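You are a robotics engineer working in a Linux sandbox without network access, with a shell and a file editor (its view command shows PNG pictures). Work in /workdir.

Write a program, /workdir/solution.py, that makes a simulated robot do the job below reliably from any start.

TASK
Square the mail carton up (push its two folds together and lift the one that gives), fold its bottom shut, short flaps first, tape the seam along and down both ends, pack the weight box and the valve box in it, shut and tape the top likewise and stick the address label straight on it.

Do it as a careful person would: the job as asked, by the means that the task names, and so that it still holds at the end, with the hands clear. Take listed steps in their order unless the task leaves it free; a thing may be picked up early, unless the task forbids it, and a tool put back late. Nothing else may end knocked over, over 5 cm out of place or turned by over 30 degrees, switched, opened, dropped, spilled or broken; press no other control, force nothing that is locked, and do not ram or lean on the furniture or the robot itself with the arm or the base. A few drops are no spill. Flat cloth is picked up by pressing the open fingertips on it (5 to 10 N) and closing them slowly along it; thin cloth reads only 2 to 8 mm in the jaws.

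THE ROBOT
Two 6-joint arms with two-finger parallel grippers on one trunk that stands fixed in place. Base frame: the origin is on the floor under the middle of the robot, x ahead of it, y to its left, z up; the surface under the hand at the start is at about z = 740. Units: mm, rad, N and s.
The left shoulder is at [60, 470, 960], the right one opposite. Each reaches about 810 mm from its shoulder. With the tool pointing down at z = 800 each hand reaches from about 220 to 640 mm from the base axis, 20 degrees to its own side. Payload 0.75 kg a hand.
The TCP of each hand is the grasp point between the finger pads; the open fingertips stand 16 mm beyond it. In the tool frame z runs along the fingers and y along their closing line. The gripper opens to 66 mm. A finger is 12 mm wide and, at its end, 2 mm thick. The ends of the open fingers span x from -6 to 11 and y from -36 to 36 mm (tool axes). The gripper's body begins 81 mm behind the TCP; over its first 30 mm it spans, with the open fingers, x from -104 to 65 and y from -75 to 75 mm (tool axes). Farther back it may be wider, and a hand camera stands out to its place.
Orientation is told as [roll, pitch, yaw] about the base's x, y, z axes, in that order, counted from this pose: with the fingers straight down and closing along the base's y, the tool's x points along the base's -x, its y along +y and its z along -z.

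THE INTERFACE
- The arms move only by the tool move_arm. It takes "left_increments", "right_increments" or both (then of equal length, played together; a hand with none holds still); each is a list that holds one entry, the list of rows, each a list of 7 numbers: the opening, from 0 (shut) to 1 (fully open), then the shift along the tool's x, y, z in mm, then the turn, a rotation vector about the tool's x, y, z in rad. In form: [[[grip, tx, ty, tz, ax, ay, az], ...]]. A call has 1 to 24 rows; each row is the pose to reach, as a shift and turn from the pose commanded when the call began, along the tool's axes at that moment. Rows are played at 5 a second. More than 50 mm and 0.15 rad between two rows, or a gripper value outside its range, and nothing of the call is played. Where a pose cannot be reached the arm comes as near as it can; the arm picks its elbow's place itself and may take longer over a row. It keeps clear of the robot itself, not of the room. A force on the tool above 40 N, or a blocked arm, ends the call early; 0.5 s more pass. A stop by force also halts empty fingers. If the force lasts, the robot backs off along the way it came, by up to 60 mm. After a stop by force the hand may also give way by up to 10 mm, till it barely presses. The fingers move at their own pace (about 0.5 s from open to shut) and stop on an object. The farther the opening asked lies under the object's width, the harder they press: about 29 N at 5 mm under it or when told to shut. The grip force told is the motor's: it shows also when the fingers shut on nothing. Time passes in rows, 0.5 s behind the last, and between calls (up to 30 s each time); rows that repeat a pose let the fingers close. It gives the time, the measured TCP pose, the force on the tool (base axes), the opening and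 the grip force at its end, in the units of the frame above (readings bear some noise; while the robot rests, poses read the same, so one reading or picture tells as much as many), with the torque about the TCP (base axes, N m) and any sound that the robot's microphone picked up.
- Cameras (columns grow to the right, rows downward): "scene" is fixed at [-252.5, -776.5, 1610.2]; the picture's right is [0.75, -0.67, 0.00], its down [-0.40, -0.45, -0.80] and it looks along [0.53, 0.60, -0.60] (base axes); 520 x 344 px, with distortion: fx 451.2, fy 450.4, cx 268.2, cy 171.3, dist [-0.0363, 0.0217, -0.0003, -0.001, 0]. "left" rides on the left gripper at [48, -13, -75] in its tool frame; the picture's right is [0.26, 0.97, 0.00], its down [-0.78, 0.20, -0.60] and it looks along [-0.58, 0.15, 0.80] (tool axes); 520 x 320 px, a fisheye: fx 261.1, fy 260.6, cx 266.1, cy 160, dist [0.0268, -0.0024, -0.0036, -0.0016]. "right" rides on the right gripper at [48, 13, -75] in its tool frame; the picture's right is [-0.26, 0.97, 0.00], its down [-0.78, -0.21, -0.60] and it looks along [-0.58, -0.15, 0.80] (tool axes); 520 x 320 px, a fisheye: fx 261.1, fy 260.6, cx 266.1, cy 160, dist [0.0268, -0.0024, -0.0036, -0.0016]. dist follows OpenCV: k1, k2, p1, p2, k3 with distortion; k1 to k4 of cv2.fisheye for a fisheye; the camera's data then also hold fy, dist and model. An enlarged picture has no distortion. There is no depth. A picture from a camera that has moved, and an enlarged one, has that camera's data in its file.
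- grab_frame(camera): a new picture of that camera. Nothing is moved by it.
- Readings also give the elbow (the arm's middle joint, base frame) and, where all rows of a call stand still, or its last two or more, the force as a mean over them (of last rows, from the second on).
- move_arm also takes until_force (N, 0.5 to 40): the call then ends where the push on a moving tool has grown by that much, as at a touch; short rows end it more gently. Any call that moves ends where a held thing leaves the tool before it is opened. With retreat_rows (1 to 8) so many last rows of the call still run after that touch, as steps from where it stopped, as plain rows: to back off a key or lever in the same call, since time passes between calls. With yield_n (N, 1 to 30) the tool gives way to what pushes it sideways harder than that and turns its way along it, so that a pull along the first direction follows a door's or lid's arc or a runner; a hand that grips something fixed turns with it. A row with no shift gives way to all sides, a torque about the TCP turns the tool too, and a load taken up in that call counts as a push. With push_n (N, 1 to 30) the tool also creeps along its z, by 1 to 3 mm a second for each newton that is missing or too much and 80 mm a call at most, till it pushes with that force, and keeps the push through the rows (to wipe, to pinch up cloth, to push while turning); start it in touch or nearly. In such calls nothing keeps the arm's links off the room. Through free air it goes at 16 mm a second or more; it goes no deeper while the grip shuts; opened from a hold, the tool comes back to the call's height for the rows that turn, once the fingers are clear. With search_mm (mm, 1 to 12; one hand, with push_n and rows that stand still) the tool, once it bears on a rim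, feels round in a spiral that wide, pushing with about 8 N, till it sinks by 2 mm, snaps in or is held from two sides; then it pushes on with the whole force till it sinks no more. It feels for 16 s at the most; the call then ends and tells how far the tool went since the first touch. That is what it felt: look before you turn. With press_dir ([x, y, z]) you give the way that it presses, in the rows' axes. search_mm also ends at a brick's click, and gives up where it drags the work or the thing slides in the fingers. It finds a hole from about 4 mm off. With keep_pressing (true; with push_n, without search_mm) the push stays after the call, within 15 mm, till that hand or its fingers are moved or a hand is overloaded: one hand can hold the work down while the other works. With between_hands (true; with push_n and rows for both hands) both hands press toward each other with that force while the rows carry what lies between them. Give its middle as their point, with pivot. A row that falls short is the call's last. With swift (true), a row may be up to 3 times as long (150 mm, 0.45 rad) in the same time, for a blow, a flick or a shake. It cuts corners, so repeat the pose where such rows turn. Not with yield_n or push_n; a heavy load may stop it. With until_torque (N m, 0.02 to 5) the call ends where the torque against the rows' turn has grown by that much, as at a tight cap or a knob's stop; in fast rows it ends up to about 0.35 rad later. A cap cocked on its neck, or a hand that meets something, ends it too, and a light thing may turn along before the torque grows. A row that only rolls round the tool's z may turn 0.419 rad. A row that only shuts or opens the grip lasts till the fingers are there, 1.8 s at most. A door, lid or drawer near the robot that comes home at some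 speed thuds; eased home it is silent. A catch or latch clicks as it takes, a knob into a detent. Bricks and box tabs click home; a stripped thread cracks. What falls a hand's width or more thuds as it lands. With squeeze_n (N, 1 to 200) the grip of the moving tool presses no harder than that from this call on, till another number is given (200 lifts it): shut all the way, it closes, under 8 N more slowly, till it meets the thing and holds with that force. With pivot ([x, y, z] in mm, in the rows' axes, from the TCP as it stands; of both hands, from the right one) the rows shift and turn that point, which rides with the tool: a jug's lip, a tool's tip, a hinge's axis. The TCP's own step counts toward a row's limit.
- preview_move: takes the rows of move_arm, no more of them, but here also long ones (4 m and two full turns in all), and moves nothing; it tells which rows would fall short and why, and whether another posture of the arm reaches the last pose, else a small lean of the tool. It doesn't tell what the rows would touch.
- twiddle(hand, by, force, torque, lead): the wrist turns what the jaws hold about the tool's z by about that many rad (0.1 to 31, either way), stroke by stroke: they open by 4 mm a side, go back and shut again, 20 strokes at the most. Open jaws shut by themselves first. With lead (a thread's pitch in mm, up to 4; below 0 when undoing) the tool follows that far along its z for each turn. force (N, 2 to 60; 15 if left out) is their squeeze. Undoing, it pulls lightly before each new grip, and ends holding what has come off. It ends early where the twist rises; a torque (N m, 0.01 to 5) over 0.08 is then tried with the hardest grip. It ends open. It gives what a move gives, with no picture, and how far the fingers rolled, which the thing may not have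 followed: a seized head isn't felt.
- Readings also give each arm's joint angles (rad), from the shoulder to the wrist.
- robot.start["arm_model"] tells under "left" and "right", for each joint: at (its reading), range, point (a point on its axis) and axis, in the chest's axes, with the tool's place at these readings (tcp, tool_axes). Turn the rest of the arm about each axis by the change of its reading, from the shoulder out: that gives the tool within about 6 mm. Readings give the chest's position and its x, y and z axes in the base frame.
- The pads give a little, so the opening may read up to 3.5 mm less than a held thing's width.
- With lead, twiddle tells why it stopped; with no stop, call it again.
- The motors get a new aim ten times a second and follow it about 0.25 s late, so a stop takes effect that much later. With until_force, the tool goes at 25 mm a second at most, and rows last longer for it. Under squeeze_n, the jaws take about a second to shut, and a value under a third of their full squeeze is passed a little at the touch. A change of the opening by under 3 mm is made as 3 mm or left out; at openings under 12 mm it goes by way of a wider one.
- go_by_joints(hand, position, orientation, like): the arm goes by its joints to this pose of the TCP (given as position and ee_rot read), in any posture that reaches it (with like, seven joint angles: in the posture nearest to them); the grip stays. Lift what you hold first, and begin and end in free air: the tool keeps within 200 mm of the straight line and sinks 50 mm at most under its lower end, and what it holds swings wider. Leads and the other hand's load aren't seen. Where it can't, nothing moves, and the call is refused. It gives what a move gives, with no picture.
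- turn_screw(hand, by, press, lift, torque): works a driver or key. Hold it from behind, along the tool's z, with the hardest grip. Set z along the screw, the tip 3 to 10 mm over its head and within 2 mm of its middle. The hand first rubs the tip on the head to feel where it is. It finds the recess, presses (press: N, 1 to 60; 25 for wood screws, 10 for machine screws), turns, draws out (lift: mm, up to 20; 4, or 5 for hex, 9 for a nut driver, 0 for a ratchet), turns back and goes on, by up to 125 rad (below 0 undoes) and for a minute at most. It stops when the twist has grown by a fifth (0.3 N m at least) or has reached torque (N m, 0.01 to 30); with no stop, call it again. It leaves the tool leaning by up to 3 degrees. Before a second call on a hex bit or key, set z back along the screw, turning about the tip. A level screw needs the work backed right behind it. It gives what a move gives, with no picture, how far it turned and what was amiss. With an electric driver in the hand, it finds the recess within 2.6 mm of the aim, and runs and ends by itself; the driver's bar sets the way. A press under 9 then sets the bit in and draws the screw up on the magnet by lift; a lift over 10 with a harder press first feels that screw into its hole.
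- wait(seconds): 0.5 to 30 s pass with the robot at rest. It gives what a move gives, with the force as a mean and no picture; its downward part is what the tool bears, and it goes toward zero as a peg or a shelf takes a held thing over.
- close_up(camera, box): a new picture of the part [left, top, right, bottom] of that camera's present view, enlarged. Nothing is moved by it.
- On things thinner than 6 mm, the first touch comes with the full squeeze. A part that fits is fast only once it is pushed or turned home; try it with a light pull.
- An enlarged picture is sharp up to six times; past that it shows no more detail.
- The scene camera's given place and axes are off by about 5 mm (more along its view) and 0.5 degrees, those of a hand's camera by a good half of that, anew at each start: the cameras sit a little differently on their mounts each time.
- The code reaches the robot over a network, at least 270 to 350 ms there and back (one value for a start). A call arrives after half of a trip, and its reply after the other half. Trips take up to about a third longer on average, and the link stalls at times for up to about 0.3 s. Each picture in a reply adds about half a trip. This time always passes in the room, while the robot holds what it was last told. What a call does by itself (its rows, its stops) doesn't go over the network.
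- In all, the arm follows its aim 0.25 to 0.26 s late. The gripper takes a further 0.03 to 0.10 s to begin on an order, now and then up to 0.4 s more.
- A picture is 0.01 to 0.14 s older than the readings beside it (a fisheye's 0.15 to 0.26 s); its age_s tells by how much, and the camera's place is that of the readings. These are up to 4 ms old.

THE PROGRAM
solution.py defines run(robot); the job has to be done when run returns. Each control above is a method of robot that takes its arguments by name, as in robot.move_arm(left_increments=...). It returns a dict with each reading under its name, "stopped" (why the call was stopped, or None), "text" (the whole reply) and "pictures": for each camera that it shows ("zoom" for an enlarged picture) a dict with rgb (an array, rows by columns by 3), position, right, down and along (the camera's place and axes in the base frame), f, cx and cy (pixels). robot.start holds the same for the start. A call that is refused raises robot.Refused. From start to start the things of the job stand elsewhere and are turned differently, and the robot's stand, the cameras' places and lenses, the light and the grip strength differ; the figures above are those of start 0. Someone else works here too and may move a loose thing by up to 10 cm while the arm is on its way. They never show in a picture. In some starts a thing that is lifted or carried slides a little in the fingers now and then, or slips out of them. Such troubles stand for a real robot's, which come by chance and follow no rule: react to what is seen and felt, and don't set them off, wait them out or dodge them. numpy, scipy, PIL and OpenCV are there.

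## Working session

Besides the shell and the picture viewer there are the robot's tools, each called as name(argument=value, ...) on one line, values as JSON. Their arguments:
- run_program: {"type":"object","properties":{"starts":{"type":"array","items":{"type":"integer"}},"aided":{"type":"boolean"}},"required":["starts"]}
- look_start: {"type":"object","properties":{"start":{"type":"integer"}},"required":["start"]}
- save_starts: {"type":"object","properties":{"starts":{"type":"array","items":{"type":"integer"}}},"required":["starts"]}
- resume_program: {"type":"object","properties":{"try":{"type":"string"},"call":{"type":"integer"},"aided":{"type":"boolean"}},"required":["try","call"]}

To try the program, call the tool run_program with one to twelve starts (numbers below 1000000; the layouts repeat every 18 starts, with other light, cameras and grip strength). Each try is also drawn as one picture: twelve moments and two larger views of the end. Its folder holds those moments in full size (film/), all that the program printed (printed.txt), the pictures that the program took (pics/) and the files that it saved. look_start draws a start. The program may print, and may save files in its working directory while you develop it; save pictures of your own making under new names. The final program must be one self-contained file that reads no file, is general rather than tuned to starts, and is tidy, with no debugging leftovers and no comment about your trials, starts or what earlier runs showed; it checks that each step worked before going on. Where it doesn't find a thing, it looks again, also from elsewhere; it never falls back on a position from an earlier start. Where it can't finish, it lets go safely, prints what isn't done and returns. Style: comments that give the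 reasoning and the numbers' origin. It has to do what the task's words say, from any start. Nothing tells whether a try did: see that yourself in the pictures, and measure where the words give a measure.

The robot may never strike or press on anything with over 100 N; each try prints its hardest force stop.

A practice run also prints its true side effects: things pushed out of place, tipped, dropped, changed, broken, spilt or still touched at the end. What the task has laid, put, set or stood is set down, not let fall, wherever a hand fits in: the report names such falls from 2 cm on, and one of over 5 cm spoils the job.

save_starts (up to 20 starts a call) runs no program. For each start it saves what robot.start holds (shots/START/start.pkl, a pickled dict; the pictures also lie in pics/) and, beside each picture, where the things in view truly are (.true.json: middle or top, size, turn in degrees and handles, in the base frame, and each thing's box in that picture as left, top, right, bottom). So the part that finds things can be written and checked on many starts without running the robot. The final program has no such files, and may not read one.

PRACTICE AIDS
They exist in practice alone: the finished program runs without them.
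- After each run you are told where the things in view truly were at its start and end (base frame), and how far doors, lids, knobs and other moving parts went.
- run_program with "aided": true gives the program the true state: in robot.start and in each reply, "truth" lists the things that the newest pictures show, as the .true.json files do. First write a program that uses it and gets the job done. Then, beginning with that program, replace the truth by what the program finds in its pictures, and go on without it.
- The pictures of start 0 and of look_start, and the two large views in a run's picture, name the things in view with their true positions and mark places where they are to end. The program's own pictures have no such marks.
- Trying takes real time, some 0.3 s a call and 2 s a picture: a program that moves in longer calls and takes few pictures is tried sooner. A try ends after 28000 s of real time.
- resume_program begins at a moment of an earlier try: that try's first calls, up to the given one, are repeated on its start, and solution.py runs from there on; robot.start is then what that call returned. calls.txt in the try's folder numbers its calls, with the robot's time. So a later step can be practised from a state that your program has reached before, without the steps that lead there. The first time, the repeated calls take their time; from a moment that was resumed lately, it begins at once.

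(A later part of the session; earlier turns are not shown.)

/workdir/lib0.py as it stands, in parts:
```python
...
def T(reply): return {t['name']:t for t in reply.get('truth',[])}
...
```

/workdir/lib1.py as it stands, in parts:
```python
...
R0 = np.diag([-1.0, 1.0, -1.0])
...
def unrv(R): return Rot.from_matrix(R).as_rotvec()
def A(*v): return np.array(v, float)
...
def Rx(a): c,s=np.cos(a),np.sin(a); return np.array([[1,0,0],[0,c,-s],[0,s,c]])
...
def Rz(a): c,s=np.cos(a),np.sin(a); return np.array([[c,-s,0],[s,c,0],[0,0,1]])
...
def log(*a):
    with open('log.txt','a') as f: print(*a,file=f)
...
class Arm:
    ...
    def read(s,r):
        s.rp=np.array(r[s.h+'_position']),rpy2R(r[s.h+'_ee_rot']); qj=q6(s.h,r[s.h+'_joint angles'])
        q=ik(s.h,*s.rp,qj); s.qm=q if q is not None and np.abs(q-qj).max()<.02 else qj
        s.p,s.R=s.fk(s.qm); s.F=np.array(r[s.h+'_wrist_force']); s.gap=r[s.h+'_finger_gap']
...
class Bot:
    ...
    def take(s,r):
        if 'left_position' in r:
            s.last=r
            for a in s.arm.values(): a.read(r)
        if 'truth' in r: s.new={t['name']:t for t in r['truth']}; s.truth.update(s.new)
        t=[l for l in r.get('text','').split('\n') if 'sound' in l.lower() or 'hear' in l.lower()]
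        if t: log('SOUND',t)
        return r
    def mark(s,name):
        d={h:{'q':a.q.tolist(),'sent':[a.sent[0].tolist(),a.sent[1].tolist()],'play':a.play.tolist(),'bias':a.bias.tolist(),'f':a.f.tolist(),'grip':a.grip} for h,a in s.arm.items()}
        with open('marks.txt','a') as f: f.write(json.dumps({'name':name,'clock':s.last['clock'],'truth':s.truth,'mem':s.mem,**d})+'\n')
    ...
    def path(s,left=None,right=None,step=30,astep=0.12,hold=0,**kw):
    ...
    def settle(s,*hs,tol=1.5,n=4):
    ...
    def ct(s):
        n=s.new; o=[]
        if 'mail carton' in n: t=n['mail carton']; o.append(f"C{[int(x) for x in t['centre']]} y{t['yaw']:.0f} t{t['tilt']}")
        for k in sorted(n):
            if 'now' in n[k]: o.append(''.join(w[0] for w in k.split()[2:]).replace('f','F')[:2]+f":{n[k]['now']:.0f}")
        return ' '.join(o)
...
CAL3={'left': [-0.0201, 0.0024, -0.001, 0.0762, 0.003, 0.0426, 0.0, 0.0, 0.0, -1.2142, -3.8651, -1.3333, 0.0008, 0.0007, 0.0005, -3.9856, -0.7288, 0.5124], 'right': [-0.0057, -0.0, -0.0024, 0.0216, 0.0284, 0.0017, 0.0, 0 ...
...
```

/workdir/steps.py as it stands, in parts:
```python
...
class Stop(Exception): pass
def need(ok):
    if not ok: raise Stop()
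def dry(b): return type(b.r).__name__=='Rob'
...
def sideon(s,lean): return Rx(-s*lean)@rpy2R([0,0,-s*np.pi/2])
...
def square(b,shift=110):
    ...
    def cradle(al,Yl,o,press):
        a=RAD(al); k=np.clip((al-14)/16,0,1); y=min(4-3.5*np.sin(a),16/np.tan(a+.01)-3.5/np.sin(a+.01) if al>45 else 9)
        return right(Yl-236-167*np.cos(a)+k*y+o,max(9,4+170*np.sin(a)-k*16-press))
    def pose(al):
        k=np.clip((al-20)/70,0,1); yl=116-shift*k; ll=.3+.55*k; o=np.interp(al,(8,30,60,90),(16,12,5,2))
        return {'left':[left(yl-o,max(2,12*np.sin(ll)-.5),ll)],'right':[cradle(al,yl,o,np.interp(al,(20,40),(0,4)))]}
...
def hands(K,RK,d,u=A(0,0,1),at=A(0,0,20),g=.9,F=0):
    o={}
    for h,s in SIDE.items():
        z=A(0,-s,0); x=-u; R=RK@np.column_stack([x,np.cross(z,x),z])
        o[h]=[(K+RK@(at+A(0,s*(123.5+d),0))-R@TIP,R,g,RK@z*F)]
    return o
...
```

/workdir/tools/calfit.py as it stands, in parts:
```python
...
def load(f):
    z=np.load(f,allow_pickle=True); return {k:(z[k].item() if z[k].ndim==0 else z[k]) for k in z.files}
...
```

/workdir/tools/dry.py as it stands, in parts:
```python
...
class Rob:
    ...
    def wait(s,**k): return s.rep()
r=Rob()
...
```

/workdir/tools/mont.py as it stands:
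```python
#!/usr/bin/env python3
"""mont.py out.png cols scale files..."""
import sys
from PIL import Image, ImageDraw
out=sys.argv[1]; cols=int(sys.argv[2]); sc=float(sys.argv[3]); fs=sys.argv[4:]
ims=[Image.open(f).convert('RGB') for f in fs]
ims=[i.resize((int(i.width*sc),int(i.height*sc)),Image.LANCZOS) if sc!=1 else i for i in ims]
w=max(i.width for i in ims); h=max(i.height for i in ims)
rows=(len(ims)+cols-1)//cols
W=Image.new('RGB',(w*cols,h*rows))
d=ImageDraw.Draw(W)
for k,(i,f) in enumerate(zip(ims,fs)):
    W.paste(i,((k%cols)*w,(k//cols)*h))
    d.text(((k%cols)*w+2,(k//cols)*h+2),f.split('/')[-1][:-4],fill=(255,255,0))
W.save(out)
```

```bash
cd /workdir && cat steps.py && cat exp.py && cat tools/mk.py && cat tools/dry.py && cat tools/last.sh && ls runs
```

```text
TIP=A(0,0,16); SIDE={'left':1,'right':-1}; UP=A(0,0,1)
def cat(*L): return {h:sum((l[h] for l in L),[]) for h in L[0]}
class Stop(Exception): pass
def need(ok):
    if not ok: raise Stop()
def dry(b): return type(b.r).__name__=='Rob'
def st(b,tag):
    K,RK=kpose(b); y=RK[:,1]; log(tag,b.last['clock'],'K',K,'yaw %.1f'%D(np.arctan2(-y[0],y[1])),'X',RK[:,0].round(2).tolist(),b.ct().split(' t',1)[-1][2:])
def stand(b):
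    if dry(b): return A(*b.mem['K'][:3]),Rz(b.mem['K'][3])
    b.look(); K,RK=kpose(b); y=RK[:,1]; return K,Rz(np.arctan2(-y[0],y[1]))
def sideon(s,lean): return Rx(-s*lean)@rpy2R([0,0,-s*np.pi/2])
def radial(b,h,P,lean):
    d=P-SH[h]-b.arm[h].base; return Rz(np.arctan2(d[1],d[0]))@Ry(-lean)@R0
def square(b,shift=110):
    c=b.truth['mail carton']; S=Rz(RAD(c['yaw']+90)); C=A(*c['centre'][:2],740); PT={'left':A(-6,0,16),'right':A(2,-33,16)}
    def left(Y,Z,lean=.3): R=S@sideon(1,lean); return (C+S@A(0,Y,Z)-R@PT['left'],R,.6)
    def right(Y,Z,lean=.3): R=S@Rx(lean)@R0; return (C+S@A(0,Y,Z)-R@PT['right'],R,1)
    def at(h): a=b.arm[h]; return S.T@(a.p+a.R@PT[h]-C)
    def sq(tag): log(tag,at('left'),at('right'),'d%.1f'%np.linalg.norm(at('left')-at('right')),b.Rt.F,b.ct()[:27],[t['now'] for k,t in b.new.items() if k.endswith('left wall')])
    need(b.path(left=[left(130,150)],right=[right(-300,150)]))
    need(b.path(left=[left(130,15)],right=[right(-300,18)],step=20)); b.settle()
    need(b.path(left=[left(126,2)],right=[right(-295,9)],step=5)); b.settle('right',tol=1); sq('low')
    def cradle(al,Yl,o,press):
        a=RAD(al); k=np.clip((al-14)/16,0,1); y=min(4-3.5*np.sin(a),16/np.tan(a+.01)-3.5/np.sin(a+.01) if al>45 else 9)
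        return right(Yl-236-167*np.cos(a)+k*y+o,max(9,4+170*np.sin(a)-k*16-press))
    def pose(al):
        k=np.clip((al-20)/70,0,1); yl=116-shift*k; ll=.3+.55*k; o=np.interp(al,(8,30,60,90),(16,12,5,2))
        return {'left':[left(yl-o,max(2,12*np.sin(ll)-.5),ll)],'right':[cradle(al,yl,o,np.interp(al,(20,40),(0,4)))]}
    need(b.path(**pose(0),step=4)); sq('squeeze')
    for al in (8,16,23,30,40,50,60,75,90): need(b.path(**pose(al),step=7)); sq(al)
    b.zoom(C+A(0,-200,120),200)
    Yl=116-shift
    need(b.path(right=[cradle(94,Yl,2,12)],step=3)); sq('press')
    need(b.path(left=[left(Yl+40,14,.85),left(Yl+50,100,.7),left(250,250,.3)],step=20)); sq('left off')
    for hold in (0,10,30):
        for al in (105,120,135): need(b.path(right=[cradle(al-7,Yl,0,9),cradle(al,Yl,0,9)],step=10)); sq(al)
        if hold: b.take(b.r.wait(seconds=hold))
        need(b.path(right=[cradle(al,Yl,-3,-2) for al in range(130,69,-10)]+[cradle(70,Yl,-10,-50)],step=10)); sq('free')
        if hold<30: need(b.path(right=[cradle(90,Yl,-25,-10),cradle(90,Yl,-15,8),cradle(90,Yl,0,12)],step=10)); sq('again')
    b.mem['K']=[*(C+S@A(0,Yl-116,88.5)).tolist(),unrv(S)[2]]
def hands(K,RK,d,u=A(0,0,1),at=A(0,0,20),g=.9,F=0):
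    o={}
    for h,s in SIDE.items():
        z=A(0,-s,0); x=-u; R=RK@np.column_stack([x,np.cross(z,x),z])
        o[h]=[(K+RK@(at+A(0,s*(123.5+d),0))-R@TIP,R,g,RK@z*F)]
    return o
def standup(b,P,yaw):
    K,RK=stand(b); K2=A(*P,876); R2=Rz(yaw)@Ry(np.pi/2); b.mem['K']=[*K2.tolist(),yaw]
    w=hands(K+A(0,0,120),RK,20); need(b.jgo(**{h:w[h][0][:3] for h in w}))
    need(b.path(**hands(K,RK,12),step=20)); b.settle()
    need(b.path(**cat(hands(K,RK,0),hands(K,RK,0,F=8)),step=5))
    need(b.path(**hands(K+A(0,0,30),RK,0,F=8),step=10))
    need(b.path(**cat(*[hands(K+(K2-K)*t+A(0,0,30+25*np.sin(np.pi*t)),Rz(unrv(RK)[2]*(1-t)+yaw*t)@Ry(np.pi/2*t),0,F=8) for t in np.linspace(0,1,17)[1:]]))); b.look(); st(b,'turned'); b.show()
    need(b.path(**hands(K2,R2,0,F=8),step=8))
    need(b.path(**hands(K2,R2,25),step=8)); st(b,'released')
def short(b,K,S,s,phi,r,lean,x=0,g=.6,off=0,up=0,F=0,down=0):
    phi=RAD(phi); t=3.5+off; P=K+S@A(x,s*(120-r*np.sin(phi)+t*np.cos(phi)),47+r*np.cos(phi)+t*np.sin(phi)+up)
    R=radial(b,'left',P,lean) if s>0 else S@sideon(s,lean)
    return (P-R@TIP,R,g,S@A(0,-s*F*np.cos(phi),-F*np.sin(phi)-down))
def long(b,K,S,s,phi,r,Y,off=0,up=0,dx=0,lean=.8,F=0):
    phi=RAD(phi); t=3.5+off; f=S@A(s*F*np.cos(phi),0,-F*np.sin(phi))
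    u=85-r*np.sin(phi)+t*np.cos(phi); z=51+r*np.cos(phi)+t*np.sin(phi)+up+6
    if s>0: P=K+S@A(-u-35+dx,Y,z); R=radial(b,'left',P,lean); return (P-R@TIP,R,1,f)
    R=S@Rx(.4)@rpy2R([0,0,0]); return (K+S@A(u+6*np.cos(phi),Y,z-5)-R@TIP,R,0,f)
def shut(b):
    K,S=stand(b); sf=lambda *a,**k:short(b,K,S,*a,**k); lf=lambda *a,**k:long(b,K,S,*a,**k)
    need(b.jgo(left=sf(1,0,55,1.2,-30,0,25)[:3],right=sf(-1,0,55,.9,off=25)[:3])); b.settle()
    need(b.path(left=[sf(1,p,r,1.2,-30,0,up=10*np.sin(RAD(p)),F=F) for p,r,F in ((0,55,2),(20,55,3),(45,55,4),(70,55,4),(90,50,5),(100,48,5))],
                right=[sf(-1,p,50,l,F=F) for p,l,F in ((0,.9,2),(20,.85,3),(45,.75,4),(70,.65,4),(90,.55,4),(110,.45,4))],step=8)); st(b,'short'); b.show()
    need(b.path(left=[sf(1,105,45,1.25,-30,0,up=8,F=5,down=8)])); st(b,'pressed'); b.show(); b.zoom(K+S@A(0,100,50),120)
    need(b.path(right=[sf(-1,p,55,l,F=4) for p,l in ((125,.38),(140,.28),(157,.22))],step=6,hold=12)); st(b,'over'); b.show()
    need(b.path(right=[sf(-1,135,50,.3),sf(-1,100,50,.35),sf(-1,80,50,.4),sf(-1,80,50,.4,g=0,up=100)])); st(b,'right free')
    K,S=stand(b)
    need(b.jgo(right=lf(-1,0,65,-10,20,50)[:3])); need(b.path(right=[lf(-1,0,65,-10,15)])); b.settle('right')
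    need(b.path(right=[lf(-1,p,62,-10-p*.7,F=4) for p in range(0,91,15)]+[lf(-1,90,55,-90,F=14)],step=7)); st(b,'back'); b.show(); b.zoom(K+A(0,0,50),200)
    K,S=stand(b)
    need(b.path(left=[sf(1,60,40,1.1,-30,0,up=10),sf(1,0,65,.9,-30,0,off=45),sf(1,0,65,.9,-140,1,off=45),lf(1,0,62,30,25)])); b.settle('left'); st(b,'ready')
    need(b.path(left=[lf(1,p,62,30,F=4) for p in range(0,91,15)],step=7)); st(b,'front')
    K,S=stand(b)
    need(b.path(left=[lf(1,90,62,30,F=4),lf(1,90,62,30,dx=58,F=4),lf(1,90,62,30,dx=58,F=14)],step=8)); st(b,'straddle'); b.show()
    need(b.path(right=[lf(-1,90,62,-110,up=80)])); st(b,'right off'); b.show(); b.zoom(K+A(0,0,50),200)
def run(robot):
    b=Bot(robot,CAL3); square(b); b.mark('sq')
#!/usr/bin/env python3
"""mk.py [try markname] : build solution.py = lib0 + exp (+ state of a mark); prints call number"""
import sys,json,glob
hdr=''
if len(sys.argv)>2:
    d=glob.glob(f'/workdir/runs/{sys.argv[1]}*')[0]
    m=[json.loads(l) for l in open(d+'/marks.txt')]; m=[x for x in m if x['name']==sys.argv[2]][-1]
    hdr='STATE=%r\n'%m
    calls=[l.split() for l in open(d+'/calls.txt') if l[0].isdigit()]
    c=min((c for c in calls if c[3] not in('close_up','grab_frame')),key=lambda c:abs(float(c[1])-m['clock'])); print(d.split('/')[-1],'call',c)
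open('/workdir/solution.py','w').write(open('/workdir/lib1.py').read()+open('/workdir/steps.py').read()+hdr+open('/workdir/exp.py').read())
#!/usr/bin/env python3
"""dry.py [start] : run solution.py against an ideal kinematic robot (no physics) to catch errors"""
import sys,os,pickle,json,runpy,shutil,numpy as np
s=int(sys.argv[1]) if len(sys.argv)>1 else 3
shutil.rmtree('/tmp/dry',ignore_errors=True); os.makedirs('/tmp/dry'); os.chdir('/tmp/dry')
G=runpy.run_path('/workdir/solution.py'); sys.path.insert(0,'/workdir'); import lib1 as L; sys.path.insert(0,'/workdir/tools'); import hand as HD
st=pickle.load(open(f'/workdir/shots/{s}/start.pkl','rb'))
tr={}
for c in ('left','right','scene'): tr.update({t['name']:t for t in json.load(open(f'/workdir/shots/{s}/pics/000_{c}.true.json'))['things']})
if s==3: tr['red tape gun']={'name':'red tape gun','centre':[364,-556,769],'yaw':10,'tilt':0}
class Rob:
    class Refused(Exception): pass
    def __init__(s):
        s.P={h:(np.array(st[h+'_position']),L.rpy2R(st[h+'_ee_rot'])) for h in L.HANDS}; s.q={h:L.q6(h,st[h+'_joint angles']) for h in L.HANDS}; s.t=0; s.n=0; s.g={'left':1,'right':1}; s.tr=list(tr.values())
        if 'STATE' in G:
            S=G['STATE']; s.tr=list(S['truth'].values())
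            for h in L.HANDS: s.P[h]=tuple(map(np.array,S[h]['sent'])); s.q[h]=L.ik(h,*s.P[h],np.array(S[h]['q']))
        s.start=s.rep(); s.start['pictures']=st['pictures']
    def rep(s):
        r={'clock':round(s.t,1),'stopped':None,'text':'','truth':s.tr,'pictures':{**st['pictures'],'zoom':st['pictures']['scene']}}; s.n+=1
        for h in L.HANDS:
            r[h+'_position']=s.P[h][0].tolist(); r[h+'_ee_rot']=L.R2rpy(s.P[h][1]).tolist(); r[h+'_wrist_force']=r[h+'_wrist_torque']=[0,0,0]; r[h+'_finger_gap']=20; r[h+'_grasp_force']=0
            r[h+'_joint angles']=np.insert(s.q[h]*(L.A(-1,1,1,-1,1,-1) if h=='left' else 1),2,0).tolist()
        return r
    def move_arm(s,**k):
        P0=dict(s.P); N=max(len(k[h+'_increments'][0]) for h in L.HANDS if h+'_increments' in k); assert 0<N<=24; worst=(1e9,)
        for i in range(N):
            for h in L.HANDS:
                if h+'_increments' in k:
                    w=k[h+'_increments'][0][i]; p,R=P0[h]; s.g[h]=w[0]
                    s.P[h]=(p+R@np.array(w[1:4]),R@L.rv(w[4:])); q=L.ik(h,*s.P[h],s.q[h])
                    if L.margin(q)<0: print('DRY: sent pose out of range',h,s.t)
                    else: s.q[h]=q
            if np.linalg.norm(s.P['left'][0]-s.P['right'][0])<330:
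                T={h:(lambda x:(x[0]+np.array(L.CAL3[h][9:12]),x[1],s.g[h]))(L.fk(h,s.q[h]+np.array(L.CAL3[h][:6]))) for h in L.HANDS}
                worst=min(worst,HD.gap(T['left'],T['right']))
        if worst[0]<20:
            import traceback; print('DRY: hands near',worst,[f.lineno for f in traceback.extract_stack() if f.filename.endswith('solution.py')][:2])
        s.t+=N*.2+.9; return s.rep()
    def grab_frame(s,**k): return s.rep()
    def close_up(s,**k): return s.rep()
    def wait(s,**k): return s.rep()
r=Rob()
try: G['run'](r); print('dry ok: %d calls %.0f s'%(r.n,r.t))
except Exception:
    import traceback; print(''.join(traceback.format_exc().splitlines(True)[-7:])[-900:]); os.system('tail -3 log.txt | cut -c1-250')
if os.path.exists('log.txt'): os.system('grep -a UNREACH log.txt | head -3| cut -c1-250')
#!/bin/bash
# last.sh [cols scale glob] : log + montage of newest run
d=$(ls -d /workdir/runs/*/ | sort -V | tail -1); echo $d; cat $d/log.txt 2>/dev/null | cut -c1-220; 
rm -f /workdir/pics/m.png; [ -n "$1" ] && /workdir/tools/mont.py /workdir/pics/m.png $1 $2 $(ls $d/pics/${3:-*zoom}.png | grep -v '/000_'); date
002_start1
003_start6
004_start0
005_start0
006_start3
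007_start3
008_start0
009_start3
010_start3
011_start3
012_start3
013_start3
014_start3
015_start3
016_start21
016_start3
017_start3
018_start3
018_start8
019_start3
019_start8
020_start3
021_start3
022_start3
023_start3
024_start3
025_start3
026_start3
027_start3
028_start3
029_start3
030_start3
031_start3
032_start3
033_start3
034_start3
035_start1
036_start3
037_start3
038_start3
```

```bash
cd /workdir && sed -n '/^def square/,/^def hands/p' runs/037_start3/solution.py; cat runs/037_start3/log.txt | cut -c1-200; echo ------; sed -n '/^def run/,$p' runs/024_start3/solution.py; cat runs/024_start3/log.txt | cut -c1-200
```

```text
def square(b,shift=110):
    c=b.truth['mail carton']; S=Rz(RAD(c['yaw']+90)); C=A(*c['centre'][:2],740); CO=A(-6,0,16)
    def tip(s,Y,Z,lean=.3,f=(0,0)):
        R=S@sideon(s,lean); return (C+S@A(0,Y,Z)-R@CO,R,.6,S@A(0,*f))
    def at(h): a=b.arm[h]; return S.T@(a.p+a.R@CO-C)
    def sq(tag): log(tag,at('left'),at('right'),'d%.1f'%np.linalg.norm(at('left')-at('right')),b.Rt.F,b.ct()[:24],[t['now'] for k,t in b.new.items() if k.endswith('left wall')])
    need(b.path(left=[tip(1,130,150)],right=[tip(-1,-300,150)]))
    need(b.path(left=[tip(1,130,15)],right=[tip(-1,-300,18)],step=20)); b.settle()
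    need(b.path(left=[tip(1,126,2)],right=[tip(-1,-295,9)],step=5)); b.settle('right',tol=1); sq('low')
    def pose(al):
        a=RAD(al); k=np.clip((al-20)/65,0,1); yl=116-shift*k; ll=.3+.55*k; o=np.interp(al,(8,12,25,35),(16,14,6,1)); v=A(236+166.5*np.cos(a),-166.5*np.sin(a))
        return {'left':[tip(1,yl-o,max(2,12*np.sin(ll)-.5),ll)],'right':[tip(-1,yl-v[0]+o,max(9,6.5-v[1]),.3-.25*al/90)]}
    need(b.path(**pose(0),step=4)); sq('squeeze')
    for al in (8,16,25,35): need(b.path(**pose(al),step=5)); sq(al)
    need(b.path(**cat(*[pose(al) for al in range(40,91,10)]),step=10)); sq(90); need(dry(b) or np.linalg.norm(at('left')-at('right'))>280)
    Y=116-shift-236
    def arc(al,press): a=RAD(al); return tip(-1,Y-166.5*np.cos(a),6.5+166.5*np.sin(a),.05,press*A(np.cos(a),-np.sin(a)))
    need(b.path(right=[arc(90,7)],step=3))
    need(b.path(left=[tip(1,170-shift,40,.85),tip(1,250,250,.3)],step=20)); sq('left off')
    need(b.path(right=[arc(al,7) for al in range(97,140,7)],step=10,hold=10)); sq('over')
    need(b.path(right=[arc(al,2) for al in range(130,69,-10)],step=10))
    need(b.go('right',b.Rt.aim[0]+S@A(0,-60,60))); sq('free')
    b.mem['K']=[*(C+S@A(0,Y+120,88.5)).tolist(),unrv(S)[2]]
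def hands(K,RK,d,u=A(0,0,1),at=A(0,0,20),g=.9,F=0):
low [ -1.  125.2   3.8] [  -0.1 -294.     9.1] d419.2 [-6.3 -0.1  4. ] C[390, -115, 742] y-90 t [2.0]
squeeze [  6.3 115.    3.1] [   6.3 -287.1    7.6] d402.1 [ -3.6 -20.4   3.3] C[395, -116, 742] y-91 t [2.4]
8 [  6.7 114.8   3.2] [   6.8 -285.    30.6] d400.8 [  2.6 -18.4  -5.4] C[396, -117, 742] y-91 t [10.2]
16 [  6.7 115.    3.9] [   4.9 -280.5   52.7] d398.5 [  1.2 -11.9  -3.9] C[395, -117, 742] y-91 t [17.9]
25 [  6.9 110.7   4.7] [   2.5 -279.8   77.4] d397.3 [-0.9 -7.6 -4.6] C[395, -122, 747] y-91 t [21.1]
35 [ 5.  96.3  6.9] [   3.  -286.8  103.9] d395.2 [ 2.3 -4.  -4.1] C[394, -136, 754] y-91 t [24.3]
90 [ 4.8  8.3 11.4] [   1.1 -230.1  173.3] d288.2 [-7.4 -3.9 -2. ] C[393, -226, 747] y-91 t [91.6]
left off [ -1.5 249.9 248.2] [  -3.2 -233.2  167.2] d489.9 [2.3 1.8 4. ] C[393, -153, 742] y-91 t [27.1]
over [ -1.4 250.4 248.5] [   0.2 -112.7  109.1] d389.0 [-6.6 -5.3  1.5] C[393, -153, 742] y-91 t [27.1]
free [ -1.4 250.4 248.5] [   2.  -349.1  222.5] d600.1 [ 0.   0.8 -4.6] C[393, -153, 742] y-91 t [27.1]
STOPPED 57.0 stopped in row 7 (right hand): the arm was blocked (hand on something outside); the commanded pose is now the measured one
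------
def run(robot):
    b=Bot(robot,CAL3); Rc=np.eye(3); C=A(397,-109,740)
    def tip(side,Y,Z,lean=.3,g=0.6):
        R=Rc@tipR(side,lean); return (C+Rc@A(0,Y,Z)-R@A(-6,0,16),R,g)
    def at(h): a=b.arm[h]; return Rc.T@(a.p+a.R@A(-6,0,16)-C)
    def st(tag): log(tag,at('right'),b.Rt.F,b.ct()[:24],[t['now'] for k,t in b.new.items() if k.endswith('left wall')])
    def arc(al,press): a=RAD(al); return tip(-1,-250-(166.5-press)*np.cos(a),6.5+(166.5-press)*np.sin(a),.05)
    b.look()
    b.path(right=[arc(90,5)],step=3); st('press')
    b.path(left=[tip(1,40,40,.85),tip(1,250,250,.3)],step=20); st('left off')
    b.mark('held')
    for al in (110,125,140,152):
        b.path(right=[arc(al-7,5),arc(al,5)],step=10); st(al)
    b.zoom(C+A(0,-100,80),200); b.mark('over')
    for al in range(140,69,-10):
        b.path(right=[arc(al,0)],step=10); st(al)
    b.go('right',b.Rt.aim[0]+A(0,-30,60))
    for k in range(3): b.take(robot.wait(seconds=10)); st('wait')
    b.zoom(C+A(0,-100,80),200); b.mark('free')
press [   3.6 -253.8  175.1] [ 1.6 -1.3 21.9] C[409, -239, 745] y-90 t [89.1]
left off [   3.9 -253.7  175.2] [ 0.9 -1.3 21.4] C[409, -238, 742] y-90 t [87.3]
110 [   3.9 -192.6  168.2] [-5.4  0.1 11.3] C[409, -238, 742] y-90 t [108.2]
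125 [   4.3 -158.2  142.8] [-5.9 -3.1  3. ] C[409, -254, 742] y-91 t [127.4]
140 [   9.1 -131.1  128.5] [ -9.8 -11.4  20.4] C[414, -244, 742] y-90 t [135.0]
STOPPED 109.7 stopped in row 4 (right hand): the force on the tool passed its limit at 43 N (the readings are from after the stop); the commanded pose is now the measured one
152 [  16.8 -113.1  129.9] [3.7 5.4 3. ] C[423, -225, 742] y-90 t [135.0]
140 [   2.4 -130.5  116. ] [1.4 0.7 3. ] C[423, -225, 742] y-90 t [134.1]
130 [   3.  -151.1  137.7] [ 7.4  4.4 -2.6] C[423, -225, 742] y-91 t [122.7]
120 [   2.9 -174.7  154.1] [ 8.5  3.8 -2. ] C[423, -225, 742] y-91 t [112.3]
110 [   1.6 -200.4  164.9] [ 8.1  4.  -2. ] C[423, -225, 742] y-91 t [102.4]
100 [   0.5 -229.   173.2] [ 7.4  3.5 -1.6] C[423, -225, 742] y-91 t [92.1]
90 [   0.6 -258.7  175.4] [7.7 2.5 0. ] C[423, -225, 742] y-91 t [87.8]
80 [   0.4 -286.   173.1] [9.3 2.5 0.2] C[423, -225, 742] y-91 t [87.4]
70 [  -0.9 -313.8  165.1] [8.6 1.5 0.4] C[423, -225, 742] y-91 t [87.4]
wait [  -1.1 -345.9  226.4] [ 1.9  1.9 -3.8] C[423, -225, 742] y-91 t [87.4]
wait [  -1.  -345.9  226.4] [ 0.5 -0.1 -4.4] C[423, -225, 742] y-91 t [87.4]
wait [  -1.  -345.9  226.5] [ 1.9  0.5 -3.8] C[423, -225, 742] y-91 t [87.4]
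```

```bash
cd /workdir && cat runs/038_start3/log.txt | cut -c1-200; python3 - <<'E'
import json
for c in ('scene',):
    d=json.load(open(f'shots/3/pics/000_{c}.true.json'))
    for t in d['things']: print({k:v for k,v in t.items() if k not in('box',)})
E
```

```text
low [  0.8 126.    4.1] [  -0.7 -293.9    8. ] d419.9 [ 3.4 -0.5  3. ] C[390, -115, 742] y-90 t0 b [2.0]
squeeze [  8.1 115.2   3.3] [   2.3 -289.8    6.6] d405.1 [ -6.3 -23.4   4.8] C[397, -116, 742] y-90 t0 b [2.0]
8 [  8.6 115.2   3.3] [   2.4 -289.3   25.3] d405.2 [ -2.3 -21.   -5.3] C[397, -116, 747] y-90 t3 b [2.0]
16 [  8.6 115.5   3.6] [   3.  -287.2   48. ] d405.1 [ -0.5 -23.3  -4.3] C[398, -115, 754] y-90 t6 b [2.0]
23 [  8.9 115.5   3.7] [   3.1 -285.6   59.9] d405.1 [ -1.7 -24.   -3.3] C[398, -115, 757] y-90 t7 b [2.0]
STOPPED 23.3 stopped in row 2 (left hand): the force on the tool passed its limit at 44 N (the readings are from after the stop); the commanded pose is now the measured one
{'name': 'mail carton', 'centre': [390.0, -115.0, 742.0], 'size': [240.0, 101.0, 4.0], 'yaw': -90.0, 'tilt': 0, 'foot_top_z': [740.0, 743.0]}
{'name': 'weight box', 'centre': [420.0, 183.0, 758.0], 'size': [120.0, 55.0, 36.0], 'yaw': -107.0, 'tilt': 0, 'foot_top_z': [740.0, 776.0]}
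{'name': 'mail carton inside', 'top': [345.0, -115.0, 828.0], 'size': [228.0, 158.0], 'yaw': -90.0}
{'name': 'valve box', 'centre': [277.0, 147.0, 760.0], 'size': [110.0, 52.0, 40.0], 'yaw': 64.0, 'tilt': 0, 'foot_top_z': [740.0, 780.0]}
{'name': 'address label', 'centre': [515.0, 130.0, 815.0], 'size': [76.0, 114.0, 0.0], 'yaw': -90.0, 'tilt': 0, 'foot_top_z': [814.0, 816.0]}
{'name': 'mail carton left bottom flap', 'centre': [300.0, -80.0, 749.0], 'handles': [[265.0, -107.0, 750.0]], 'moves': 'turns', 'axis': [0.0, -1.0, 0.03], 'pivot': [343.0, -80.0, 749.0], 'now': 0.0, 'shut_open': [90.0, 0.0]}
{'name': 'label feeder', 'centre': [541.0, 130.0, 777.0], 'size': [120.0, 118.0, 75.0], 'yaw': -90.0, 'tilt': 0, 'foot_top_z': [740.0, 815.0]}
{'name': 'mail carton front bottom flap', 'centre': [296.0, -115.0, 742.0], 'handles': [[261.0, -76.0, 742.0]], 'moves': 'turns', 'axis': [0.0, 1.0, 0.0], 'pivot': [339.0, -115.0, 742.0], 'now': 0.0, 'shut_open': [90.0, 0.0]}
{'name': 'mail carton left wall', 'centre': [390.0, -80.0, 749.0], 'moves': 'turns', 'axis': [-1.0, 0.0, 0.0], 'pivot': [390.0, -165.0, 750.0], 'now': 2.0, 'shut_open': [90.0, 0.0]}
{'name': 'mail carton back bottom flap', 'centre': [296.0, -285.0, 752.0], 'handles': [[261.0, -324.0, 752.0]], 'moves': 'turns', 'axis': [0.0, -1.0, 0.0], 'pivot': [339.0, -285.0, 752.0], 'now': 0.0, 'shut_open': [90.0, 0.0]}
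{'name': 'mail carton left top flap', 'centre': [480.0, -80.0, 749.0], 'handles': [[515.0, -80.0, 749.0]], 'moves': 'turns', 'axis': [0.0, 1.0, -0.03], 'pivot': [437.0, -80.0, 749.0], 'now': 0.0, 'shut_open': [90.0, 0.0]}
{'name': 'mail carton back wall', 'centre': [390.0, -285.0, 752.0], 'moves': 'turns', 'axis': [-1.0, 0.0, 0.0], 'pivot': [390.0, -405.0, 750.0], 'now': 178.0, 'shut_open': [90.0, 0.0]}
{'name': 'mail carton front top flap', 'centre': [484.0, -115.0, 742.0], 'handles': [[519.0, -115.0, 742.0]], 'moves': 'turns', 'axis': [0.0, -1.0, 0.0], 'pivot': [441.0, -115.0, 742.0], 'now': 0.0, 'shut_open': [90.0, 0.0]}
{'name': 'mail carton back top flap', 'centre': [484.0, -285.0, 752.0], 'handles': [[519.0, -285.0, 752.0]], 'moves': 'turns', 'axis': [0.0, 1.0, 0.0], 'pivot': [441.0, -285.0, 752.0], 'now': 0.0, 'shut_open': [90.0, 0.0]}
```

```bash
cd /workdir
cat > exp.py <<'E'
def run(robot):
    b=Bot(robot,CAL3); c=b.truth['mail carton']; S=Rz(RAD(c['yaw']+90)); C=A(*c['centre'][:2],740); PT={'left':A(-6,0,16),'right':A(2,-33,16)}
    def left(Y,Z,lean=.3): R=S@sideon(1,lean); return (C+S@A(0,Y,Z)-R@PT['left'],R,.6)
    def right(Y,Z,lean=.3): R=S@Rx(lean)@R0; return (C+S@A(0,Y,Z)-R@PT['right'],R,1)
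    def at(h): a=b.arm[h]; return S.T@(a.p+a.R@PT[h]-C)
    def sq(tag): log(tag,at('left'),at('right'),'d%.1f'%np.linalg.norm(at('left')-at('right')),b.Rt.F,b.ct()[:22],[t['now'] for k,t in b.new.items() if k.endswith('left wall')])
    need(b.path(left=[left(130,150)],right=[right(-300,150)]))
    for zl,zr,o,ln in ((2,11,16,.3),(2,13,16,.3),(2,15,16,.3),(4,12,16,.3),(2,12,22,.3),(2,9,22,.3),(2,12,16,.15),(2,6,16,.38)):
        C=A(*b.truth['mail carton']['centre'][:2],740); log('--',zl,zr,o,ln)
        b.path(left=[left(130,15)],right=[right(-300,22,ln)],step=20); b.settle()
        b.path(left=[left(126,zl)],right=[right(-295,zr,ln)],step=5); b.settle('right',tol=1)
        b.path(left=[left(116-o,zl)],right=[right(-287+o,zr,ln)],step=4); sq('squeeze')
        b.path(left=[left(116-o,zl)],right=[right(-285+o,35,ln)],step=5); sq('lift')
        b.path(left=[left(116-o*.6,zl),left(130,4)],right=[right(-287+o*.6,zr,ln),right(-302,zr,ln)],step=6)
E
tools/mk.py && tools/dry.py 3
```

```text
dry ok: 106 calls 154 s
```

run_program(starts=[3], aided=true)

```text
start 3: the program ran to its end; ended at 128 s after 79 calls; force stops 4, the hardest at 40 N; side effects: none; picture: runs/039_start3/film.png
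truly, at the start (base frame, mm): mail carton middle [390.0, -115.0, 742.0], turned -90.0 degrees; weight box middle [420.0, 183.0, 758.0], turned -107.0 degrees; mail carton inside top [345.0, -115.0, 828.0], turned -90.0 degrees; valve box middle [277.0, 147.0, 760.0], turned 64.0 degrees; address label middle [515.0, 130.0, 815.0], turned -90.0 degrees; mail carton left bottom flap middle [300.0, -80.0, 749.0], turned to 0.0 degrees (shut 90.0, open 0.0); label feeder middle [541.0, 130.0, 777.0], turned -90.0 degrees; mail carton front bottom flap middle [296.0, -115.0, 742.0], turned to 0.0 degrees (shut 90.0, open 0.0); mail carton left wall middle [390.0, -80.0, 749.0], turned to 2.0 degrees (shut 90.0, open 0.0); mail carton back bottom flap middle [296.0, -285.0, 752.0], turned to 0.0 degrees (shut 90.0, open 0.0); mail carton left top flap middle [480.0, -80.0, 749.0], turned to 0.0 degrees (shut 90.0, open 0.0); mail carton back wall middle [390.0, -285.0, 752.0], turned to 178.0 degrees (shut 90.0, open 0.0); mail carton front top flap middle [484.0, -115.0, 742.0], turned to 0.0 degrees (shut 90.0, open 0.0); mail carton back top flap middle [484.0, -285.0, 752.0], turned to 0.0 degrees (shut 90.0, open 0.0)
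truly, at the end (base frame, mm): mail carton middle [412.0, -105.0, 742.0], turned -92.0 degrees; weight box middle [420.0, 183.0, 758.0], turned -107.0 degrees; mail carton inside top [368.0, -104.0, 828.0], turned -92.0 degrees; valve box middle [277.0, 147.0, 760.0], turned 64.0 degrees; address label middle [515.0, 130.0, 815.0], turned -90.0 degrees; mail carton right wall middle [405.0, -310.0, 745.0], turned to 2.0 degrees (shut 90.0, open 0.0); mail carton left wall middle [413.0, -70.0, 749.0], turned to 2.0 degrees (shut 90.0, open 0.0); mail carton back wall middle [407.0, -275.0, 752.0], turned to 178.0 degrees (shut 90.0, open 0.0); mail carton right top flap middle [495.0, -313.0, 745.0], turned to -0.0 degrees (shut 90.0, open 0.0); mail carton right bottom flap middle [316.0, -307.0, 745.0], turned to -0.0 degrees (shut 90.0, open 0.0); mail carton left bottom flap middle [323.0, -67.0, 749.0], turned to 0.0 degrees (shut 90.0, open 0.0); mail carton back top flap middle [500.0, -278.0, 752.0], turned to 0.0 degrees (shut 90.0, open 0.0); mail carton left top flap middle [503.0, -73.0, 749.0], turned to 0.0 degrees (shut 90.0, open 0.0); mail carton back bottom flap middle [313.0, -272.0, 752.0], turned to 0.0 degrees (shut 90.0, open 0.0); mail carton front bottom flap middle [318.0, -102.0, 742.0], turned to 0.0 degrees (shut 90.0, open 0.0); red tape gun middle [364.0, -556.0, 769.0], turned 10.0 degrees
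truly, parts that move: mail carton left bottom flap turns from 90 (shut) to 0 (open) degrees: 0 at the start, 0 to 0 on the way, 0 at the end; mail carton front bottom flap turns from 90 (shut) to 0 (open) degrees: 0 at the start, 0 to 0 on the way, 0 at the end; mail carton left wall turns from 90 (shut) to 0 (open) degrees: 2 at the start, 2 to 10.7 on the way, 2 at the end; mail carton back bottom flap turns from 90 (shut) to 0 (open) degrees: 0 at the start, 0 to 0 on the way, 0 at the end; mail carton left top flap turns from 90 (shut) to 0 (open) degrees: 0 at the start, 0 to 0 on the way, 0 at the end; mail carton back wall turns from 90 (shut) to 0 (open) degrees: 178 at the start, 169.3 to 178 on the way, 178 at the end; mail carton front top flap turns from 90 (shut) to 0 (open) degrees: 0 at the start, 0 to 0.1 on the way, 0.1 at the end; mail carton back top flap turns from 90 (shut) to 0 (open) degrees: 0 at the start, 0 to 0 on the way, 0 at the end
```

```bash
cd /workdir && tools/last.sh
```

```text
/workdir/runs/039_start3/
-- 2 11 16 0.3
STOPPED 11.9 stopped in row 7 (left hand): the force on the tool passed its limit at 40 N (the readings are from after the stop); the commanded pose is now the measured one
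squeeze [  7.5 116.    3.3] [   3.8 -289.4   10.9] d405.5 [ 2.9 -1.4  3.2] C[395, -115, 742] y-90 [2.0]
lift [  9.7 115.2   3.5] [   7.8 -287.2   36.8] d403.7 [ -2.4 -20.3  -4. ] C[398, -116, 742] y-90 [10.7]
-- 2 13 16 0.3
squeeze [  9.4 116.2   3.2] [   3.8 -288.7   12.8] d405.0 [ -7.9 -21.    6.5] C[398, -114, 742] y-90 [2.0]
lift [  9.8 115.9   3.2] [   4.2 -287.    34.6] d404.2 [ -2.2 -19.   -4.9] C[399, -114, 742] y-90 [9.3]
-- 2 15 16 0.3
squeeze [  8.9 115.2   3.3] [   5.3 -289.7   13. ] d405.0 [ -8.4 -22.5   6.8] C[402, -113, 742] y-90 [2.0]
lift [  9.6 115.1   3.1] [   6.3 -288.4   33.6] d404.7 [ -2.  -19.3  -4.4] C[403, -113, 742] y-90 [8.9]
-- 4 12 16 0.3
squeeze [  7.2 114.8   3.2] [   4.3 -290.1   11. ] d405.0 [ -7.1 -22.9   4.4] C[405, -112, 742] y-90 [2.0]
lift [  7.6 114.7   3.3] [   4.9 -288.2   34.1] d404.1 [ -2.4 -19.   -5.1] C[406, -112, 742] y-90 [9.8]
-- 2 12 22 0.3
STOPPED 70.6 stopped in row 8 (left hand): the force on the tool passed its limit at 40 N (the readings are from after the stop); the commanded pose is now the measured one
squeeze [ 12.  114.3   3.4] [   5.8 -291.1   11. ] d405.5 [ 2.  -2.6  2.2] C[410, -111, 742] y-91 [2.0]
lift [ 12.4 113.7   3.6] [   6.7 -289.    34.7] d403.9 [ -1.5 -26.8  -3.6] C[411, -112, 742] y-91 [10.0]
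-- 2 9 22 0.3
STOPPED 88.3 stopped in row 8 (left hand): the force on the tool passed its limit at 40 N (the readings are from after the stop); the commanded pose is now the measured one
squeeze [ 10.  114.7   3.4] [   4.7 -291.4    8.2] d406.2 [ 2.8 -1.9  0.9] C[411, -109, 742] y-91 [2.0]
STOPPED 91.0 stopped in row 8 (left hand): the force on the tool passed its limit at 40 N (the readings are from after the stop); the commanded pose is now the measured one
lift [ 12.5 113.    3.3] [   7.  -292.    33.1] d406.1 [ 1.2 -1.3  1.1] C[414, -110, 749] y-91 [2.0]
-- 2 12 16 0.15
squeeze [ 10.1 114.6   3.5] [   1.6 -290.8   12.4] d405.6 [ -7.6 -21.4   6.3] C[412, -108, 742] y-92 [2.0]
lift [ 10.3 114.6   3.4] [   1.9 -288.8   34.5] d404.6 [ -2.1 -18.6  -5. ] C[412, -108, 742] y-92 [9.4]
-- 2 6 16 0.38
squeeze [  9.1 114.6   3.4] [   4.6 -289.7    4.2] d404.4 [ -5.9 -20.    3.1] C[416, -108, 742] y-92 [2.0]
lift [  9.6 114.7   3.4] [   4.4 -288.4   33.3] d404.2 [ -1.  -18.4  -5.8] C[417, -108, 750] y-92 [2.0]
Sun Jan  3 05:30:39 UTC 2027
```

```bash
cd /workdir
python3 - <<'E'
s=open('steps.py').read()
s=s.replace("right=[right(-295,9)],step=5)","right=[right(-295,13)],step=5)")
s=s.replace("max(9,4+170*np.sin(a)-k*16-press)","max(13,7+167*np.sin(a)-k*16-press)")
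s=s.replace("o=np.interp(al,(8,30,60,90),(16,12,5,2))","o=np.interp(al,(8,30,60,90),(14.5,11,5,2))")
s=s.replace("for hold in (0,10,30):","for hold in (0,10,30,60):").replace("if hold: b.take(b.r.wait(seconds=hold))","for i in range(hold//10): b.take(b.r.wait(seconds=10))").replace("if hold<30:","if hold<60:")
s=s.replace("    for al in (8,16,23,30,40,50,60,75,90): need(b.path(**pose(al),step=7)); sq(al)","    for al in (8,16,23,30,40,50,60,75,90): need(b.path(**pose(al),step=7)); sq(al)")
open('steps.py','w').write(s)
E
cat > exp.py <<'E'
def run(robot):
    b=Bot(robot,CAL3); square(b); b.mark('sq')
E
tools/mk.py && tools/dry.py 3
```

```text
dry ok: 58 calls 98 s
```

run_program(starts=[3], aided=true)

```text
start 3: the program crashed; ended at 39 s after 21 calls; force stops 1, the hardest at 40 N; side effects: mo carton right is still touched; picture: runs/040_start3/film.png
truly, at the start (base frame, mm): mail carton middle [390.0, -115.0, 742.0], turned -90.0 degrees; weight box middle [420.0, 183.0, 758.0], turned -107.0 degrees; mail carton inside top [345.0, -115.0, 828.0], turned -90.0 degrees; valve box middle [277.0, 147.0, 760.0], turned 64.0 degrees; address label middle [515.0, 130.0, 815.0], turned -90.0 degrees; mail carton left bottom flap middle [300.0, -80.0, 749.0], turned to 0.0 degrees (shut 90.0, open 0.0); label feeder middle [541.0, 130.0, 777.0], turned -90.0 degrees; mail carton front bottom flap middle [296.0, -115.0, 742.0], turned to 0.0 degrees (shut 90.0, open 0.0); mail carton left wall middle [390.0, -80.0, 749.0], turned to 2.0 degrees (shut 90.0, open 0.0); mail carton back bottom flap middle [296.0, -285.0, 752.0], turned to 0.0 degrees (shut 90.0, open 0.0); mail carton left top flap middle [480.0, -80.0, 749.0], turned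 to 0.0 degrees (shut 90.0, open 0.0); mail carton back wall middle [390.0, -285.0, 752.0], turned to 178.0 degrees (shut 90.0, open 0.0); mail carton front top flap middle [484.0, -115.0, 742.0], turned to 0.0 degrees (shut 90.0, open 0.0); mail carton back top flap middle [484.0, -285.0, 752.0], turned to 0.0 degrees (shut 90.0, open 0.0)
truly, at the end (base frame, mm): mail carton middle [400.0, -250.0, 742.0], turned -92.0 degrees; weight box middle [420.0, 183.0, 758.0], turned -107.0 degrees; mail carton inside top [355.0, -249.0, 829.0], turned -92.0 degrees; valve box middle [277.0, 147.0, 760.0], turned 64.0 degrees; address label middle [515.0, 130.0, 815.0], turned -90.0 degrees; mail carton back wall middle [403.0, -130.0, 866.0], turned to 45.0 degrees (shut 90.0, open 0.0); mail carton right wall middle [398.0, -311.0, 805.0], turned to 135.0 degrees (shut 90.0, open 0.0); mail carton back bottom flap middle [310.0, -127.0, 865.0], turned to 0.0 degrees (shut 90.0, open 0.0); mail carton back top flap middle [497.0, -133.0, 866.0], turned to 0.0 degrees (shut 90.0, open 0.0); mail carton right bottom flap middle [308.0, -309.0, 805.0], turned to -0.0 degrees (shut 90.0, open 0.0); mail carton right top flap middle [488.0, -314.0, 805.0], turned to -0.0 degrees (shut 90.0, open 0.0); mail carton front bottom flap middle [306.0, -247.0, 742.0], turned to 0.5 degrees (shut 90.0, open 0.0); mail carton front top flap middle [494.0, -254.0, 742.0], turned to 0.4 degrees (shut 90.0, open 0.0); mail carton left wall middle [406.0, -69.0, 803.0], turned to 135.0 degrees (shut 90.0, open 0.0); mail carton left bottom flap middle [316.0, -66.0, 802.0], turned to 0.0 degrees (shut 90.0, open 0.0); mail carton left top flap middle [495.0, -72.0, 803.0], turned to 0.0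 degrees (shut 90.0, open 0.0)
truly, parts that move: mail carton left bottom flap turns from 90 (shut) to 0 (open) degrees: 0 at the start, 0 to 0 on the way, 0 at the end; mail carton front bottom flap turns from 90 (shut) to 0 (open) degrees: 0 at the start, 0 to 0.5 on the way, 0.5 at the end; mail carton left wall turns from 90 (shut) to 0 (open) degrees: 2 at the start, 2 to 135 on the way, 135 at the end; mail carton back bottom flap turns from 90 (shut) to 0 (open) degrees: 0 at the start, 0 to 0 on the way, 0 at the end; mail carton left top flap turns from 90 (shut) to 0 (open) degrees: 0 at the start, 0 to 0 on the way, 0 at the end; mail carton back wall turns from 90 (shut) to 0 (open) degrees: 178 at the start, 45 to 178 on the way, 45 at the end; mail carton front top flap turns from 90 (shut) to 0 (open) degrees: 0 at the start, 0 to 0.4 on the way, 0.4 at the end; mail carton back top flap turns from 90 (shut) to 0 (open) degrees: 0 at the start, 0 to 0 on the way, 0 at the end
Traceback (most recent call last):
  File "solution.py", line 313, in run
    b=Bot(robot,CAL3); square(b); b.mark('sq')
                       ~~~~~~^^^
  File "solution.py", line 266, in square
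    for al in (105,120,135): need(b.path(right=[cradle(al-7,Yl,0,9),cradle(al,Yl,0,9)],step=10)); sq(al)
                             ~~~~^^^^^^^^^^^^^^^^^^^^^^^^^^^^^^^^^^^^^^^^^^^^^^^^^^^^^^^^^^^^^^^
  File "solution.py", line 234, in need
    if not ok: raise Stop()
               ^^^^^^^^^^^^
<run_path>.Stop
```

```bash
cd /workdir && tools/last.sh 1 1
```

```text
/workdir/runs/040_start3/
low [ -0.1 125.7   3.9] [  -0.5 -294.3   13.1] d420.1 [-7.1 -1.4  3. ] C[390, -115, 742] y-90 t0 b [2.0]
squeeze [  6.6 116.2   3.2] [   3.4 -288.8   12.2] d405.1 [ -8.8 -21.1   7.4] C[395, -115, 742] y-90 t0 b [2.0]
8 [  7.1 116.    3.3] [   2.8 -287.8   28.1] d404.6 [ -1.4 -18.9  -5.3] C[395, -115, 742] y-91 t0 b [7.3]
16 [  7.1 116.3   3.3] [   3.8 -283.4   51.3] d402.6 [ -1.3 -17.2  -3.5] C[396, -115, 742] y-90 t0 b [15.3]
23 [ 10.5 114.7   4. ] [   4.1 -280.9   63.7] d400.0 [ -1.6 -16.9  -2.1] C[398, -117, 742] y-91 t0 b [19.8]
30 [ 14.3 109.1   4.5] [   4.3 -282.1   75.6] d397.8 [ -2.  -15.5  -1.2] C[401, -123, 742] y-91 t0 b [24.3]
40 [19.1 95.2  6. ] [   5.7 -283.2   98.4] d389.8 [ -1.1 -12.5   2.1] C[404, -137, 743] y-92 t0 b [33.8]
50 [19.5 81.2  7.2] [   5.7 -280.3  120.4] d379.1 [ -1.9 -13.4   4.7] C[405, -152, 743] y-92 t1 b [43.5]
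60 [20.4 67.1  8.3] [   6.3 -273.   140. ] d365.0 [ -2.1 -11.4   5.6] C[405, -166, 744] y-92 t1 b [53.6]
75 [22.9 42.9 10.1] [   8.7 -255.7  164. ] d336.2 [-2.3 -9.6 11.8] C[407, -191, 745] y-93 t1 b [70.5]
90 [22.8 19.5 11.1] [  10.5 -235.9  174.3] d303.4 [-1.4 -4.9 20.8] C[406, -215, 745] y-93 t2 b [86.3]
press [21.7 17.2 11.1] [  10.6 -216.8  174.7] d285.7 [-8.5 -4.9 34.2] C[406, -217, 746] y-93 t2 b [93.8]
left off [ -0.  249.4 248.1] [  10.6 -215.6  174.8] d470.8 [-9.  -3.6 33.6] C[405, -217, 742] y-92 t0 b [92.3]
105 [ -0.4 250.1 248.8] [  11.7 -186.1  171.2] d443.2 [-6.4  0.5 28.8] C[405, -217, 742] y-92 t0 b [102.5]
120 [ -0.4 250.1 248.8] [   6.1 -157.2  132.2] d423.7 [2.8 1.4 5.4] C[398, -267, 742] y-91 t0 b [132.2]
STOPPED 39.0 stopped in row 5 (right hand): the force on the tool passed its limit at 40 N (the readings are from after the stop); the commanded pose is now the measured one
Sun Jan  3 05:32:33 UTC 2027
```

```bash
cd /workdir
python3 - <<'E'
s=open('steps.py').read()
i=s.index("    def cradle(al"); j=s.index("def hands(")
s=s[:i]+'''    def notch(al,Yl,o,press): a=RAD(al); return right(Yl-237.5-(168-press)*np.cos(a)+o,max(13,6+(168-press)*np.sin(a)))
    def pose(al):
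        k=np.clip((al-20)/70,0,1); yl=116-shift*k; ll=.3+.55*k; o=np.interp(al,(8,30,60,90),(14.5,10,5,2))
        return {'left':[left(yl-o,max(2,12*np.sin(ll)-.5),ll)],'right':[notch(al,yl,o,np.interp(al,(20,40,90),(0,6,10)))]}
    need(b.path(**pose(0),step=4)); sq('squeeze')
    for al in (8,16,23,30,40,50,60,75,90): need(b.path(**pose(al),step=7)); sq(al)
    Yl=116-shift
    need(b.path(right=[notch(95,Yl,2,14)],step=3)); sq('press')
    need(b.path(left=[left(Yl+40,14,.85),left(Yl+50,100,.7),left(250,250,.3)],step=20)); sq('left off')
    for hold in (0,10,30,60):
        for al,p in ((105,12),(120,8),(134,4)): need(b.path(right=[notch(al-7,Yl,0,p),notch(al,Yl,0,p)],step=10)); sq(al)
        for i in range(hold//10): b.take(b.r.wait(seconds=10))
        need(b.path(right=[notch(al,Yl,0,2) for al in range(130,69,-10)]+[notch(70,Yl,-10,-40)],step=10)); sq('free')
        if hold<60:
            al=[t['now'] for k,t in b.new.items() if k.endswith('left wall')][0]; Yl=(S.T@(A(*b.truth['mail carton']['centre'])-C))[1]+117
            if dry(b): al=80; Yl=6
            need(b.path(right=[notch(al,Yl,0,-20),notch(al,Yl,0,0),notch(al+3,Yl,0,12),notch(max(al+5,95),Yl,0,14)],step=6)); sq('again')
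    b.mem['K']=[*(C+S@A(0,Yl-116,88.5)).tolist(),unrv(S)[2]]
'''+s[j:]
open('steps.py','w').write(s)
E
cat > exp.py <<'E'
def run(robot):
    b=Bot(robot,CAL3)
    try: square(b); b.mark('sq')
    except Stop: log('stop')
E
tools/mk.py && tools/dry.py 3
```

```text
dry ok: 57 calls 105 s
```

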